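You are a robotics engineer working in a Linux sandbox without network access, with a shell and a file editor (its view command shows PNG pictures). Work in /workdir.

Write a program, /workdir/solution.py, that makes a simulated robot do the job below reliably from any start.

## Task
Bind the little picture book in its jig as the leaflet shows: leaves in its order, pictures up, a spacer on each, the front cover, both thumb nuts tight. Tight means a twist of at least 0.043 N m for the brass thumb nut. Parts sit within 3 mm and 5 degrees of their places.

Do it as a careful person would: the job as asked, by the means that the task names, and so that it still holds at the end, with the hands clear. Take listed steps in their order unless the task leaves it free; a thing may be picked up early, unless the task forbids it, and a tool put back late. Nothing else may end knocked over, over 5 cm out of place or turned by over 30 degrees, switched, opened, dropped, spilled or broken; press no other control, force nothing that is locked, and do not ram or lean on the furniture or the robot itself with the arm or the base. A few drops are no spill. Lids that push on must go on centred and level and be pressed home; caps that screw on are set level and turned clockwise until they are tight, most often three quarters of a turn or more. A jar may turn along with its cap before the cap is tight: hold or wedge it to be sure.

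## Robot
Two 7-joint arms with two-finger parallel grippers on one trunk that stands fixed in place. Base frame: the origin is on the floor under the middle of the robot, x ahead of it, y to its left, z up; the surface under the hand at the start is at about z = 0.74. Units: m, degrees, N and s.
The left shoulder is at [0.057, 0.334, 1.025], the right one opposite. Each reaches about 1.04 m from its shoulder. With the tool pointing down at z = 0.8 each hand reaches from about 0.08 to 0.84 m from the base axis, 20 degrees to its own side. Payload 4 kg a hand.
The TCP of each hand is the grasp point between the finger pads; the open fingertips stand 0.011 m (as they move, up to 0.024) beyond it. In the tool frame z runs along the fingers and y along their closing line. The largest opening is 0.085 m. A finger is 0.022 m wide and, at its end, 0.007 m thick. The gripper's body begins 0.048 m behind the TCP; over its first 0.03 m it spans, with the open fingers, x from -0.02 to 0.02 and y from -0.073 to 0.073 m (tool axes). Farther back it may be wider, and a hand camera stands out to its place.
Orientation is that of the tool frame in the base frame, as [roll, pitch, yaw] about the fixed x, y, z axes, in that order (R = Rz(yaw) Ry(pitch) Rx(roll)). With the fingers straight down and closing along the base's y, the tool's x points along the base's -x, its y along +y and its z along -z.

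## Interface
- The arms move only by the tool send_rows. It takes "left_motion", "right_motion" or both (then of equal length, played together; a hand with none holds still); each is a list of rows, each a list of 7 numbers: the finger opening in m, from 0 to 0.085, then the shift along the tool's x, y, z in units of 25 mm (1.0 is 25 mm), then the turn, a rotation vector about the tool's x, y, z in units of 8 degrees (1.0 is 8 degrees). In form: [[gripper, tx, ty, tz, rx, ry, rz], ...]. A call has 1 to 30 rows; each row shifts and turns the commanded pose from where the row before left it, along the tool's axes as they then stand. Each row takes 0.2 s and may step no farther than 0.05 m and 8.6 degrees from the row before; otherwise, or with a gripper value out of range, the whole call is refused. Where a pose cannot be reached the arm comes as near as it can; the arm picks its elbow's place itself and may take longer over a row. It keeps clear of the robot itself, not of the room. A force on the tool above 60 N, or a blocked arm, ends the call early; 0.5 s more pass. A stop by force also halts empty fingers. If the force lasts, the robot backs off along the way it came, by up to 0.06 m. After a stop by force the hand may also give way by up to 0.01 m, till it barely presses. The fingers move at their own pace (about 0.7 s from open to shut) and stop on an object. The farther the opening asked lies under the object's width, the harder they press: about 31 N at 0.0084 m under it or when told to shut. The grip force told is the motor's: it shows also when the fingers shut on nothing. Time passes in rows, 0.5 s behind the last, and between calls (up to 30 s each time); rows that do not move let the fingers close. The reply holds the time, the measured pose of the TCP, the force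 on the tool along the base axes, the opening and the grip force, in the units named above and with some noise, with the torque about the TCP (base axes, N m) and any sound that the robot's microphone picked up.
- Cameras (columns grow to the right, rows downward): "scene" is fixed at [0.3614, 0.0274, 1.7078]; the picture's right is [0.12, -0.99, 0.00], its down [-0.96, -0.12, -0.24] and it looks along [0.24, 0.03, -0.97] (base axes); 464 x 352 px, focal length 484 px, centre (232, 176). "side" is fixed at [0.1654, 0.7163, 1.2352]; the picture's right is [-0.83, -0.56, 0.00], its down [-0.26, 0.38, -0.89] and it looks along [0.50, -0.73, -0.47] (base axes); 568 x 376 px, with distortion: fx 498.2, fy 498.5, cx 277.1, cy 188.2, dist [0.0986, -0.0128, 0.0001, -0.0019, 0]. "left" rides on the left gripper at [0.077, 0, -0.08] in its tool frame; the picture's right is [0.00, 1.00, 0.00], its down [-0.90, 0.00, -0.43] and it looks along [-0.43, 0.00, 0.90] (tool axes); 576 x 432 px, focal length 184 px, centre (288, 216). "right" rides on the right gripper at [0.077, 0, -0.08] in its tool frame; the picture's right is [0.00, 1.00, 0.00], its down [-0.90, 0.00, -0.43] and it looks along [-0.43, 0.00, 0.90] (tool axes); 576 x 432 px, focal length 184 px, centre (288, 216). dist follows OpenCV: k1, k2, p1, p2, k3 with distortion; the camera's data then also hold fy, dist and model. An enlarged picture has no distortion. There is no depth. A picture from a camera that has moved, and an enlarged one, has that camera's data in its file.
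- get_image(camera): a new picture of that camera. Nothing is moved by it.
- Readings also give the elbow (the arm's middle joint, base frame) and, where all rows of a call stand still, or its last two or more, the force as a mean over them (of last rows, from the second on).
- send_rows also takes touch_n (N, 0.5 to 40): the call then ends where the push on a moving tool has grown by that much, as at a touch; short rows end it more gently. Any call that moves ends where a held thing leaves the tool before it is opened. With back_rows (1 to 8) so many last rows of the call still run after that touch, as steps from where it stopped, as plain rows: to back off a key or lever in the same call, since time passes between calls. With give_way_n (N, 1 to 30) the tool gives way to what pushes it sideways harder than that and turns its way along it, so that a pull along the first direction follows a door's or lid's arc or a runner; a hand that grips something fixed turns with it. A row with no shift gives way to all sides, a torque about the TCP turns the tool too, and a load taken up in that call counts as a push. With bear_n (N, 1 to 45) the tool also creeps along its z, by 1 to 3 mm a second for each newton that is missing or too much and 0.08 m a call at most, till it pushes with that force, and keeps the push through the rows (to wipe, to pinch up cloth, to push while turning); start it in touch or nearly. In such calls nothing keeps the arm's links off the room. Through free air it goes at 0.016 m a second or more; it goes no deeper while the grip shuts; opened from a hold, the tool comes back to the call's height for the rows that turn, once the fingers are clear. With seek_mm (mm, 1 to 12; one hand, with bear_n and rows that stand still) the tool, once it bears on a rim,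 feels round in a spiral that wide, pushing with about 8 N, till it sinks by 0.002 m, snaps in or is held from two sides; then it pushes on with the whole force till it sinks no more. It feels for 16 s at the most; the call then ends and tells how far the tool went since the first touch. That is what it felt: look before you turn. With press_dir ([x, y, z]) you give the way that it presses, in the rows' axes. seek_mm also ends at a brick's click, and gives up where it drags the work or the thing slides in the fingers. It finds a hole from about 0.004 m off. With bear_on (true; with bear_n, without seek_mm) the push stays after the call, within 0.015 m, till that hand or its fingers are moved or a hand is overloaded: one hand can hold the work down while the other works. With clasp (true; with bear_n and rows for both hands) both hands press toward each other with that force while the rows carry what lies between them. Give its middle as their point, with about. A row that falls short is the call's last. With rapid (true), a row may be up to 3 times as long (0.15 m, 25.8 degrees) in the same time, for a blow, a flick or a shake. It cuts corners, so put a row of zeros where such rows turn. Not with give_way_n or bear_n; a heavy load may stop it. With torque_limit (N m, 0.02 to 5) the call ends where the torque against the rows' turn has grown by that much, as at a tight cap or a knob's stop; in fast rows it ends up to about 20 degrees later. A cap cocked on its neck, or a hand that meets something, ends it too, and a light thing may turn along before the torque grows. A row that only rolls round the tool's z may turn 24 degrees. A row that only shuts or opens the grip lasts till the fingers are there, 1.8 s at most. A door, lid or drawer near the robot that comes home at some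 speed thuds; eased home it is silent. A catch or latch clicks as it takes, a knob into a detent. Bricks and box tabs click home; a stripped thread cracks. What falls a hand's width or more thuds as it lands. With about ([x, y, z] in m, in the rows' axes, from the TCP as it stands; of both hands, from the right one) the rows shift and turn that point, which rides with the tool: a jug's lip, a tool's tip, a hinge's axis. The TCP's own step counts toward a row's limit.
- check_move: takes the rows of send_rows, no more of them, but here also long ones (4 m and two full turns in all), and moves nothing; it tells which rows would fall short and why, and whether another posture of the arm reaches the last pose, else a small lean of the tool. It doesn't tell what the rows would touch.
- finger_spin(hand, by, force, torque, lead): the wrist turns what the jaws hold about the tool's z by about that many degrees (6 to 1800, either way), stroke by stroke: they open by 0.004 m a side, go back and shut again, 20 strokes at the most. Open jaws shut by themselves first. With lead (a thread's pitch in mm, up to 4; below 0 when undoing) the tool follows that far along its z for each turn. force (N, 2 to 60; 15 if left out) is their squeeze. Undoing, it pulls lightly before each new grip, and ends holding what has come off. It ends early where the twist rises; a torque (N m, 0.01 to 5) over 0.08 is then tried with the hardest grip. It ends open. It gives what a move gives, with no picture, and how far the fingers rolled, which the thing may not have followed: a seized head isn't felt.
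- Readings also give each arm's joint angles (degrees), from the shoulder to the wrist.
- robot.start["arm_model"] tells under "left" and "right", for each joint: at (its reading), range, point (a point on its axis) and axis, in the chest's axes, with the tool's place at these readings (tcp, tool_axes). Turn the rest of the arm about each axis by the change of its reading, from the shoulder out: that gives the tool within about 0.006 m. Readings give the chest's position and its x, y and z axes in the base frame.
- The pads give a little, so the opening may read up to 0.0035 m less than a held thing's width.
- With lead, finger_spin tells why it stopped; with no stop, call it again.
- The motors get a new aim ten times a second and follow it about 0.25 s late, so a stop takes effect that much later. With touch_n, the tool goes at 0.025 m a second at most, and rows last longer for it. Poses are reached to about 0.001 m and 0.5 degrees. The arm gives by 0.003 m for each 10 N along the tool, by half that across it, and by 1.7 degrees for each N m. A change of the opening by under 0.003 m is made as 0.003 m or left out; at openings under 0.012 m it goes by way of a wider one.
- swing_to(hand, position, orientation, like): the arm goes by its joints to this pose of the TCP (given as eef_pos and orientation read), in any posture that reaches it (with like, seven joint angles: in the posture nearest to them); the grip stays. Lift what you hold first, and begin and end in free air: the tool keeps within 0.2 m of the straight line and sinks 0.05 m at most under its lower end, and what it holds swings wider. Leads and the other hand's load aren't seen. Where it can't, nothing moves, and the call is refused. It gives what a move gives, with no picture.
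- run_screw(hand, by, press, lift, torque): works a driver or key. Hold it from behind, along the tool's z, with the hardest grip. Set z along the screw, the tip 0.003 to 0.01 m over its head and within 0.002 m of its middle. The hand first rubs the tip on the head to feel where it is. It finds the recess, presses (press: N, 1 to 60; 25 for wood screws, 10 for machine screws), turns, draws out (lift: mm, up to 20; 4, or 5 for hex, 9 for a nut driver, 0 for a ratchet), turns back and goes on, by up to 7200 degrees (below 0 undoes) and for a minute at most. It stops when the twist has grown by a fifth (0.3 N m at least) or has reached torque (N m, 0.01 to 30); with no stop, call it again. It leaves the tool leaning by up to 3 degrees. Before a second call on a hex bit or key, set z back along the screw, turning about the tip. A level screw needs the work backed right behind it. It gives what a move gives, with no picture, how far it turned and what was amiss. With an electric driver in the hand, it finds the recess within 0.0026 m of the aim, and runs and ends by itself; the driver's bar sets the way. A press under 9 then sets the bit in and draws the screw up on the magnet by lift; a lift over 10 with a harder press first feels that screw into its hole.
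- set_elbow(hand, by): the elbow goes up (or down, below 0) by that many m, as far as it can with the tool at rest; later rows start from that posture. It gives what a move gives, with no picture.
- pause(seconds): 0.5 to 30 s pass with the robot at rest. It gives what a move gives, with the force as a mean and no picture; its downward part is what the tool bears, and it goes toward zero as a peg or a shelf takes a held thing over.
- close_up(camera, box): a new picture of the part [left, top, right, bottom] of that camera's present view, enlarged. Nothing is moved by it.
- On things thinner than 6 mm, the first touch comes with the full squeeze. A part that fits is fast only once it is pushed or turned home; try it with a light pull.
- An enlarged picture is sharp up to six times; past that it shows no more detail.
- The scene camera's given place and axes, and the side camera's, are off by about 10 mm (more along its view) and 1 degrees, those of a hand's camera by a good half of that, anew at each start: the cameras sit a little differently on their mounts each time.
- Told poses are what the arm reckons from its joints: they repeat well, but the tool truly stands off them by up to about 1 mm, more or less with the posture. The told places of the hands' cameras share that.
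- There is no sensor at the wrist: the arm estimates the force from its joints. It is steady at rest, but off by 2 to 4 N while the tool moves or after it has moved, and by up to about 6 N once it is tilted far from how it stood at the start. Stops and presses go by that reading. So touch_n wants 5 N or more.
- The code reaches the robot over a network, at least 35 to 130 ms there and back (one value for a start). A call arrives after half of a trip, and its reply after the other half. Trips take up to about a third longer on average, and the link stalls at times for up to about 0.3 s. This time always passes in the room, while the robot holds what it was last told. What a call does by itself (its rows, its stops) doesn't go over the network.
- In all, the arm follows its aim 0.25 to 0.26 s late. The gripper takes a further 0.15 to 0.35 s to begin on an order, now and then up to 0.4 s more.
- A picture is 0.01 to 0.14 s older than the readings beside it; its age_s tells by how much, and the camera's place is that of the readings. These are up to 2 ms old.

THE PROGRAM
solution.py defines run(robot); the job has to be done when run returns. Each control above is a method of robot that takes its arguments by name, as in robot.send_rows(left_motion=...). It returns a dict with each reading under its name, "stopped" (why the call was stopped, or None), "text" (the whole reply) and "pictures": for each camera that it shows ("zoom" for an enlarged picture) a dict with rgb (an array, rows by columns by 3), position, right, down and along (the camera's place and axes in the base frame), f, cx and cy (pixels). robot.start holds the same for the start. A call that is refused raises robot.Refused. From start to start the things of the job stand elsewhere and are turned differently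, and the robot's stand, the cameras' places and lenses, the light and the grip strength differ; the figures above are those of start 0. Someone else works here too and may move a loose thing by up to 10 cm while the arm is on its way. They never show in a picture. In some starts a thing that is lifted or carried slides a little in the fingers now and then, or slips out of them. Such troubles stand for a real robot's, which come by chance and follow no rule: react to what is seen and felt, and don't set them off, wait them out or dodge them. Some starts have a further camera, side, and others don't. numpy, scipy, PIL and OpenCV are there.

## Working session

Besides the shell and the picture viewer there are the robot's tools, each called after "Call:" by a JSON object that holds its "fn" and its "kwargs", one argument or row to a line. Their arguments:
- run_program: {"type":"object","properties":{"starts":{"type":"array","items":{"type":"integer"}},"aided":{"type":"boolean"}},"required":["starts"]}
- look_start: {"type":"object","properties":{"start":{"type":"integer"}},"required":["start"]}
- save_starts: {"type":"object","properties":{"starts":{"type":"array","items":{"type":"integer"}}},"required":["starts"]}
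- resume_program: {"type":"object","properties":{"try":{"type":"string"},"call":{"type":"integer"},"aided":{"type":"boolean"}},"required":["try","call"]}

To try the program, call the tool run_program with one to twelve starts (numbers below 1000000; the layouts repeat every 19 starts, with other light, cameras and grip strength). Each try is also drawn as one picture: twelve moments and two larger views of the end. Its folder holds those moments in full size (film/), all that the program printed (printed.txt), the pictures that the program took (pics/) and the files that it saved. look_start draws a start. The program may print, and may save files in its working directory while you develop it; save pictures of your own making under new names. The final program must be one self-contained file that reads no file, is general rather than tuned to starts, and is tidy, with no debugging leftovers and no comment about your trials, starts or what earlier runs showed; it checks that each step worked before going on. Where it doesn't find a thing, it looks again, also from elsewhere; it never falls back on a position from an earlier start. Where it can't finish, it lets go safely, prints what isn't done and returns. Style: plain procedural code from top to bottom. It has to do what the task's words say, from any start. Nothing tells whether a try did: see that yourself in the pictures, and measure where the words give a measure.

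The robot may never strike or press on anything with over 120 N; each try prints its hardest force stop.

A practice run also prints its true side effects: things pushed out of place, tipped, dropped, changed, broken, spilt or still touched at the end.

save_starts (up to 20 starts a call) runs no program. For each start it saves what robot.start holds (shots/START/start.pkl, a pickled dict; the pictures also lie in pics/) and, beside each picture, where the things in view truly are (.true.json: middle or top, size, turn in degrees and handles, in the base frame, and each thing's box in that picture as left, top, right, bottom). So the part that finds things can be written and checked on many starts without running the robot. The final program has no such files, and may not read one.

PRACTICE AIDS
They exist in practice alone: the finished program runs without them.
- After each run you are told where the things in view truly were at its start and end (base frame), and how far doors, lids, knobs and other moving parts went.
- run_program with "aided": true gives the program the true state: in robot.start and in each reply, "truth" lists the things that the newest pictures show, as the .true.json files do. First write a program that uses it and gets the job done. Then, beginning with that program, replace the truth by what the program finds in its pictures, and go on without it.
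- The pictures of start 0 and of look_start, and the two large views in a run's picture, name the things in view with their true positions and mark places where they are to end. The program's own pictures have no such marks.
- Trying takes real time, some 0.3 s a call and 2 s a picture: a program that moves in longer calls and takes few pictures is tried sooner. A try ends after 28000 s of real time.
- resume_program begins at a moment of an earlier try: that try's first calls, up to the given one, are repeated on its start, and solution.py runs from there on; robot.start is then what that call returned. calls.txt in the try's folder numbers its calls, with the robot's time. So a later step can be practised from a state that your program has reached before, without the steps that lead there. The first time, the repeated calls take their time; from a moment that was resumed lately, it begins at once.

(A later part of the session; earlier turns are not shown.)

```bash
cd /workdir; grep -E "STROKE|PROBE" runs/018_start0/log.txt | cut -c1-330
```

```text
 623.4 #7 PROBE right_orientation: [-175.8, -19.8, 65.1] | right_mean force: [-0.73, -1.86, 0.31] | right_torque: [0.43, -0.08, 0.02] | right_grip_width: 0.0218 | right_gripper_force: 0.1 | fingers rolled: 12.0 | strokes: 1 ('brass thumb nut', [0.68, 0.087, 0.793], -70.0, 0)
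 632.1 #13 STROKE 0 None 0.0137 [0.5, -0.4, 2.7] (680.9 87.6 786.8|0.0 0.0 0.0) [([0.661, 0.041, 0.782], -90.0), ([0.68, 0.088, 0.793], -164.0), ([0.483, -0.136, 0.746], 113.0), ([0.66, 0.04, 0.751], -90.0)]
 643.6 #21 STROKE 1 None 0.0137 [1.4, -0.3, 0.7] (680.2 87.6 786.7|0.0 0.0 0.0) [([0.661, 0.04, 0.782], -89.0), ([0.679, 0.087, 0.793], 99.0), ([0.483, -0.136, 0.746], 113.0), ([0.66, 0.04, 0.751], -90.0)]
 655.0 #29 STROKE 2 None 0.0141 [1.1, -2.5, 1.9] (679.8 87.4 786.5|0.0 0.0 0.0) [([0.66, 0.04, 0.782], -89.0), ([0.679, 0.087, 0.793], 4.0), ([0.483, -0.136, 0.746], 113.0), ([0.66, 0.04, 0.751], -90.0)]
 666.3 #37 STROKE 3 None 0.0133 [3.2, -1.4, 2.0] (679.6 86.7 786.3|0.0 0.0 0.0) [([0.66, 0.04, 0.782], -89.0), ([0.679, 0.087, 0.792], -91.0), ([0.483, -0.136, 0.746], 113.0), ([0.66, 0.04, 0.751], -90.0)]
 676.5 #43 PROBE right_orientation: [-175.7, -19.5, 65.3] | right_mean force: [-1.16, -2.03, 0.19] | right_torque: [0.19, -0.18, -0.06] | right_grip_width: 0.0215 | right_gripper_force: 0.0 | fingers rolled: 12.0 | strokes: 1 ('brass thumb nut', [0.679, 0.087, 0.792], -104.0, 0)
 685.3 #49 STROKE 4 None 0.0133 [3.2, -1.7, 2.5] (679.9 86.9 786.1|0.0 0.0 0.0) [([0.66, 0.04, 0.782], -89.0), ([0.679, 0.087, 0.792], 161.0), ([0.483, -0.136, 0.746], 113.0), ([0.66, 0.04, 0.751], -90.0)]
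 696.6 #57 STROKE 5 None 0.0141 [3.5, 1.1, 0.5] (679.6 86.5 786.0|0.0 0.0 0.0) [([0.66, 0.04, 0.782], -89.0), ([0.679, 0.087, 0.792], 63.0), ([0.483, -0.136, 0.746], 113.0), ([0.66, 0.04, 0.751], -90.0)]
 707.9 #65 STROKE 6 None 0.0141 [2.4, -0.2, 1.8] (679.5 86.7 785.8|0.0 0.0 0.0) [([0.66, 0.04, 0.782], -89.0), ([0.679, 0.087, 0.792], -31.0), ([0.483, -0.136, 0.746], 113.0), ([0.66, 0.04, 0.751], -90.0)]
 719.4 #73 STROKE 7 None 0.0133 [1.3, 2.3, 1.2] (679.7 86.7 785.6|0.0 0.0 0.0) [([0.66, 0.04, 0.782], -89.0), ([0.679, 0.087, 0.792], -126.0), ([0.483, -0.136, 0.746], 113.0), ([0.66, 0.04, 0.751], -90.0)]
 729.6 #79 PROBE right_orientation: [-175.6, -19.7, 65.5] | right_mean force: [-1.57, -1.54, 0.29] | right_torque: [0.18, -0.31, -0.21] | right_grip_width: 0.0215 | right_gripper_force: 0.1 | fingers rolled: 12.0 | strokes: 1 ('brass thumb nut', [0.679, 0.087, 0.792], -139.0, 0)
 738.8 #85 STROKE 8 None 0.0133 [0.5, 0.7, 5.5] (679.5 86.7 785.5|0.0 0.0 0.0) [([0.66, 0.04, 0.782], -89.0), ([0.679, 0.087, 0.791], 124.0), ([0.483, -0.136, 0.746], 113.0), ([0.66, 0.04, 0.751], -90.0)]
 750.1 #93 STROKE 9 None 0.0141 [1.6, -1.4, 2.1] (679.8 86.9 785.3|0.0 0.0 0.0) [([0.66, 0.04, 0.782], -89.0), ([0.679, 0.087, 0.791], 28.0), ([0.483, -0.136, 0.746], 113.0), ([0.66, 0.04, 0.751], -90.0)]
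 762.0 #101 STROKE 10 None 0.0141 [4.6, 0.6, 2.5] (679.4 86.8 785.1|0.0 0.0 0.0) [([0.66, 0.04, 0.782], -89.0), ([0.679, 0.087, 0.791], -67.0), ([0.483, -0.136, 0.746], 113.0), ([0.66, 0.04, 0.751], -90.0)]
 773.3 #109 STROKE 11 None 0.0133 [1.3, 1.6, 2.7] (679.4 86.5 784.9|0.0 0.0 0.0) [([0.66, 0.04, 0.782], -89.0), ([0.679, 0.087, 0.791], -163.0), ([0.483, -0.136, 0.746], 113.0), ([0.66, 0.04, 0.751], -90.0)]
 783.1 #115 PROBE right_orientation: [-175.7, -19.6, 65.2] | right_mean force: [-1.42, -1.46, 1.05] | right_torque: [0.13, -0.28, -0.08] | right_grip_width: 0.0215 | right_gripper_force: 0.0 | fingers rolled: 12.0 | strokes: 1 ('brass thumb nut', [0.679, 0.087, 0.791], -176.0, 0)
 792.7 #121 STROKE 12 None 0.0133 [1.8, 1.1, 1.9] (679.7 86.6 784.7|0.0 0.0 0.0) [([0.661, 0.04, 0.782], -89.0), ([0.679, 0.087, 0.79], 89.0), ([0.483, -0.136, 0.746], 113.0), ([0.66, 0.04, 0.751], -90.0)]
 804.3 #129 STROKE 13 None 0.0137 [-2.6, 0.8, 3.9] (680.0 86.9 784.6|0.0 0.0 0.0) [([0.661, 0.04, 0.782], -90.0), ([0.68, 0.087, 0.79], 13.0), ([0.483, -0.136, 0.746], 113.0), ([0.66, 0.04, 0.751], -90.0)]
 816.2 #137 STROKE 14 None 0.0137 [-0.9, 0.2, 2.6] (680.8 86.7 784.4|0.0 0.0 0.0) [([0.661, 0.04, 0.782], -89.0), ([0.68, 0.087, 0.79], 14.0), ([0.483, -0.136, 0.746], 113.0), ([0.66, 0.04, 0.751], -90.0)]
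 827.4 #145 STROKE 15 None 0.0137 [1.3, 1.6, 2.6] (680.2 86.8 784.2|0.0 0.0 0.0) [([0.661, 0.04, 0.782], -90.0), ([0.68, 0.087, 0.79], 14.0), ([0.483, -0.136, 0.746], 113.0), ([0.66, 0.04, 0.751], -90.0)]
 843.2 #151 PROBE right_orientation: [-179.7, -20.3, 76.6] | right_mean force: [-0.24, -1.1, -0.66] | right_torque: [0.13, -0.06, 0.08] | right_grip_width: 0.0215 | right_gripper_force: 0.1 | fingers rolled: 1.0 | strokes: 2 | stopped: the twist at the wrist rose to the torque asked for ('brass thumb nut', [0.68, 0.087, 0.79], 1
 851.8 #157 STROKE 16 None 0.0137 [0.8, -0.7, 1.1] (680.3 86.7 784.0|0.0 0.0 0.0) [([0.661, 0.04, 0.782], -90.0), ([0.68, 0.087, 0.79], 14.0), ([0.483, -0.136, 0.746], 113.0), ([0.66, 0.04, 0.751], -90.0)]
 862.9 #165 STROKE 17 None 0.0137 [0.6, -0.1, 1.5] (680.6 86.6 783.8|0.0 0.0 0.0) [([0.661, 0.04, 0.782], -90.0), ([0.68, 0.087, 0.79], 14.0), ([0.483, -0.136, 0.746], 113.0), ([0.66, 0.04, 0.751], -90.0)]
 873.9 #173 STROKE 18 None 0.0137 [0.2, 2.0, 1.0] (680.2 86.4 783.7|0.0 0.0 0.0) [([0.66, 0.04, 0.782], -90.0), ([0.68, 0.087, 0.79], 14.0), ([0.483, -0.136, 0.746], 113.0), ([0.66, 0.04, 0.751], -90.0)]
 885.4 #181 STROKE 19 None 0.0137 [-0.1, 1.8, 1.9] (680.0 86.7 783.7|0.0 0.0 0.0) [([0.661, 0.04, 0.782], -90.0), ([0.68, 0.087, 0.79], 14.0), ([0.483, -0.136, 0.746], 113.0), ([0.66, 0.04, 0.751], -90.0)]
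 901.2 #187 PROBE right_orientation: [-179.8, -20.2, 76.5] | right_mean force: [-2.12, -0.51, 0.66] | right_torque: [-0.03, -0.26, -0.02] | right_grip_width: 0.0215 | right_gripper_force: 0.1 | fingers rolled: 1.0 | strokes: 2 | stopped: the twist at the wrist rose to the torque asked for ('brass thumb nut', [0.68, 0.087, 0.79],
 909.9 #193 STROKE 20 None 0.0137 [0.8, 2.5, 2.3] (680.3 86.2 783.7|0.0 0.0 0.0) [([0.661, 0.04, 0.782], -90.0), ([0.68, 0.087, 0.79], 14.0), ([0.483, -0.136, 0.746], 113.0), ([0.66, 0.04, 0.751], -90.0)]
 921.6 #201 STROKE 21 None 0.0137 [1.9, 3.3, 0.9] (680.1 86.4 783.7|0.0 0.0 0.0) [([0.66, 0.04, 0.782], -90.0), ([0.68, 0.087, 0.79], 14.0), ([0.483, -0.136, 0.746], 113.0), ([0.66, 0.04, 0.751], -90.0)]
```

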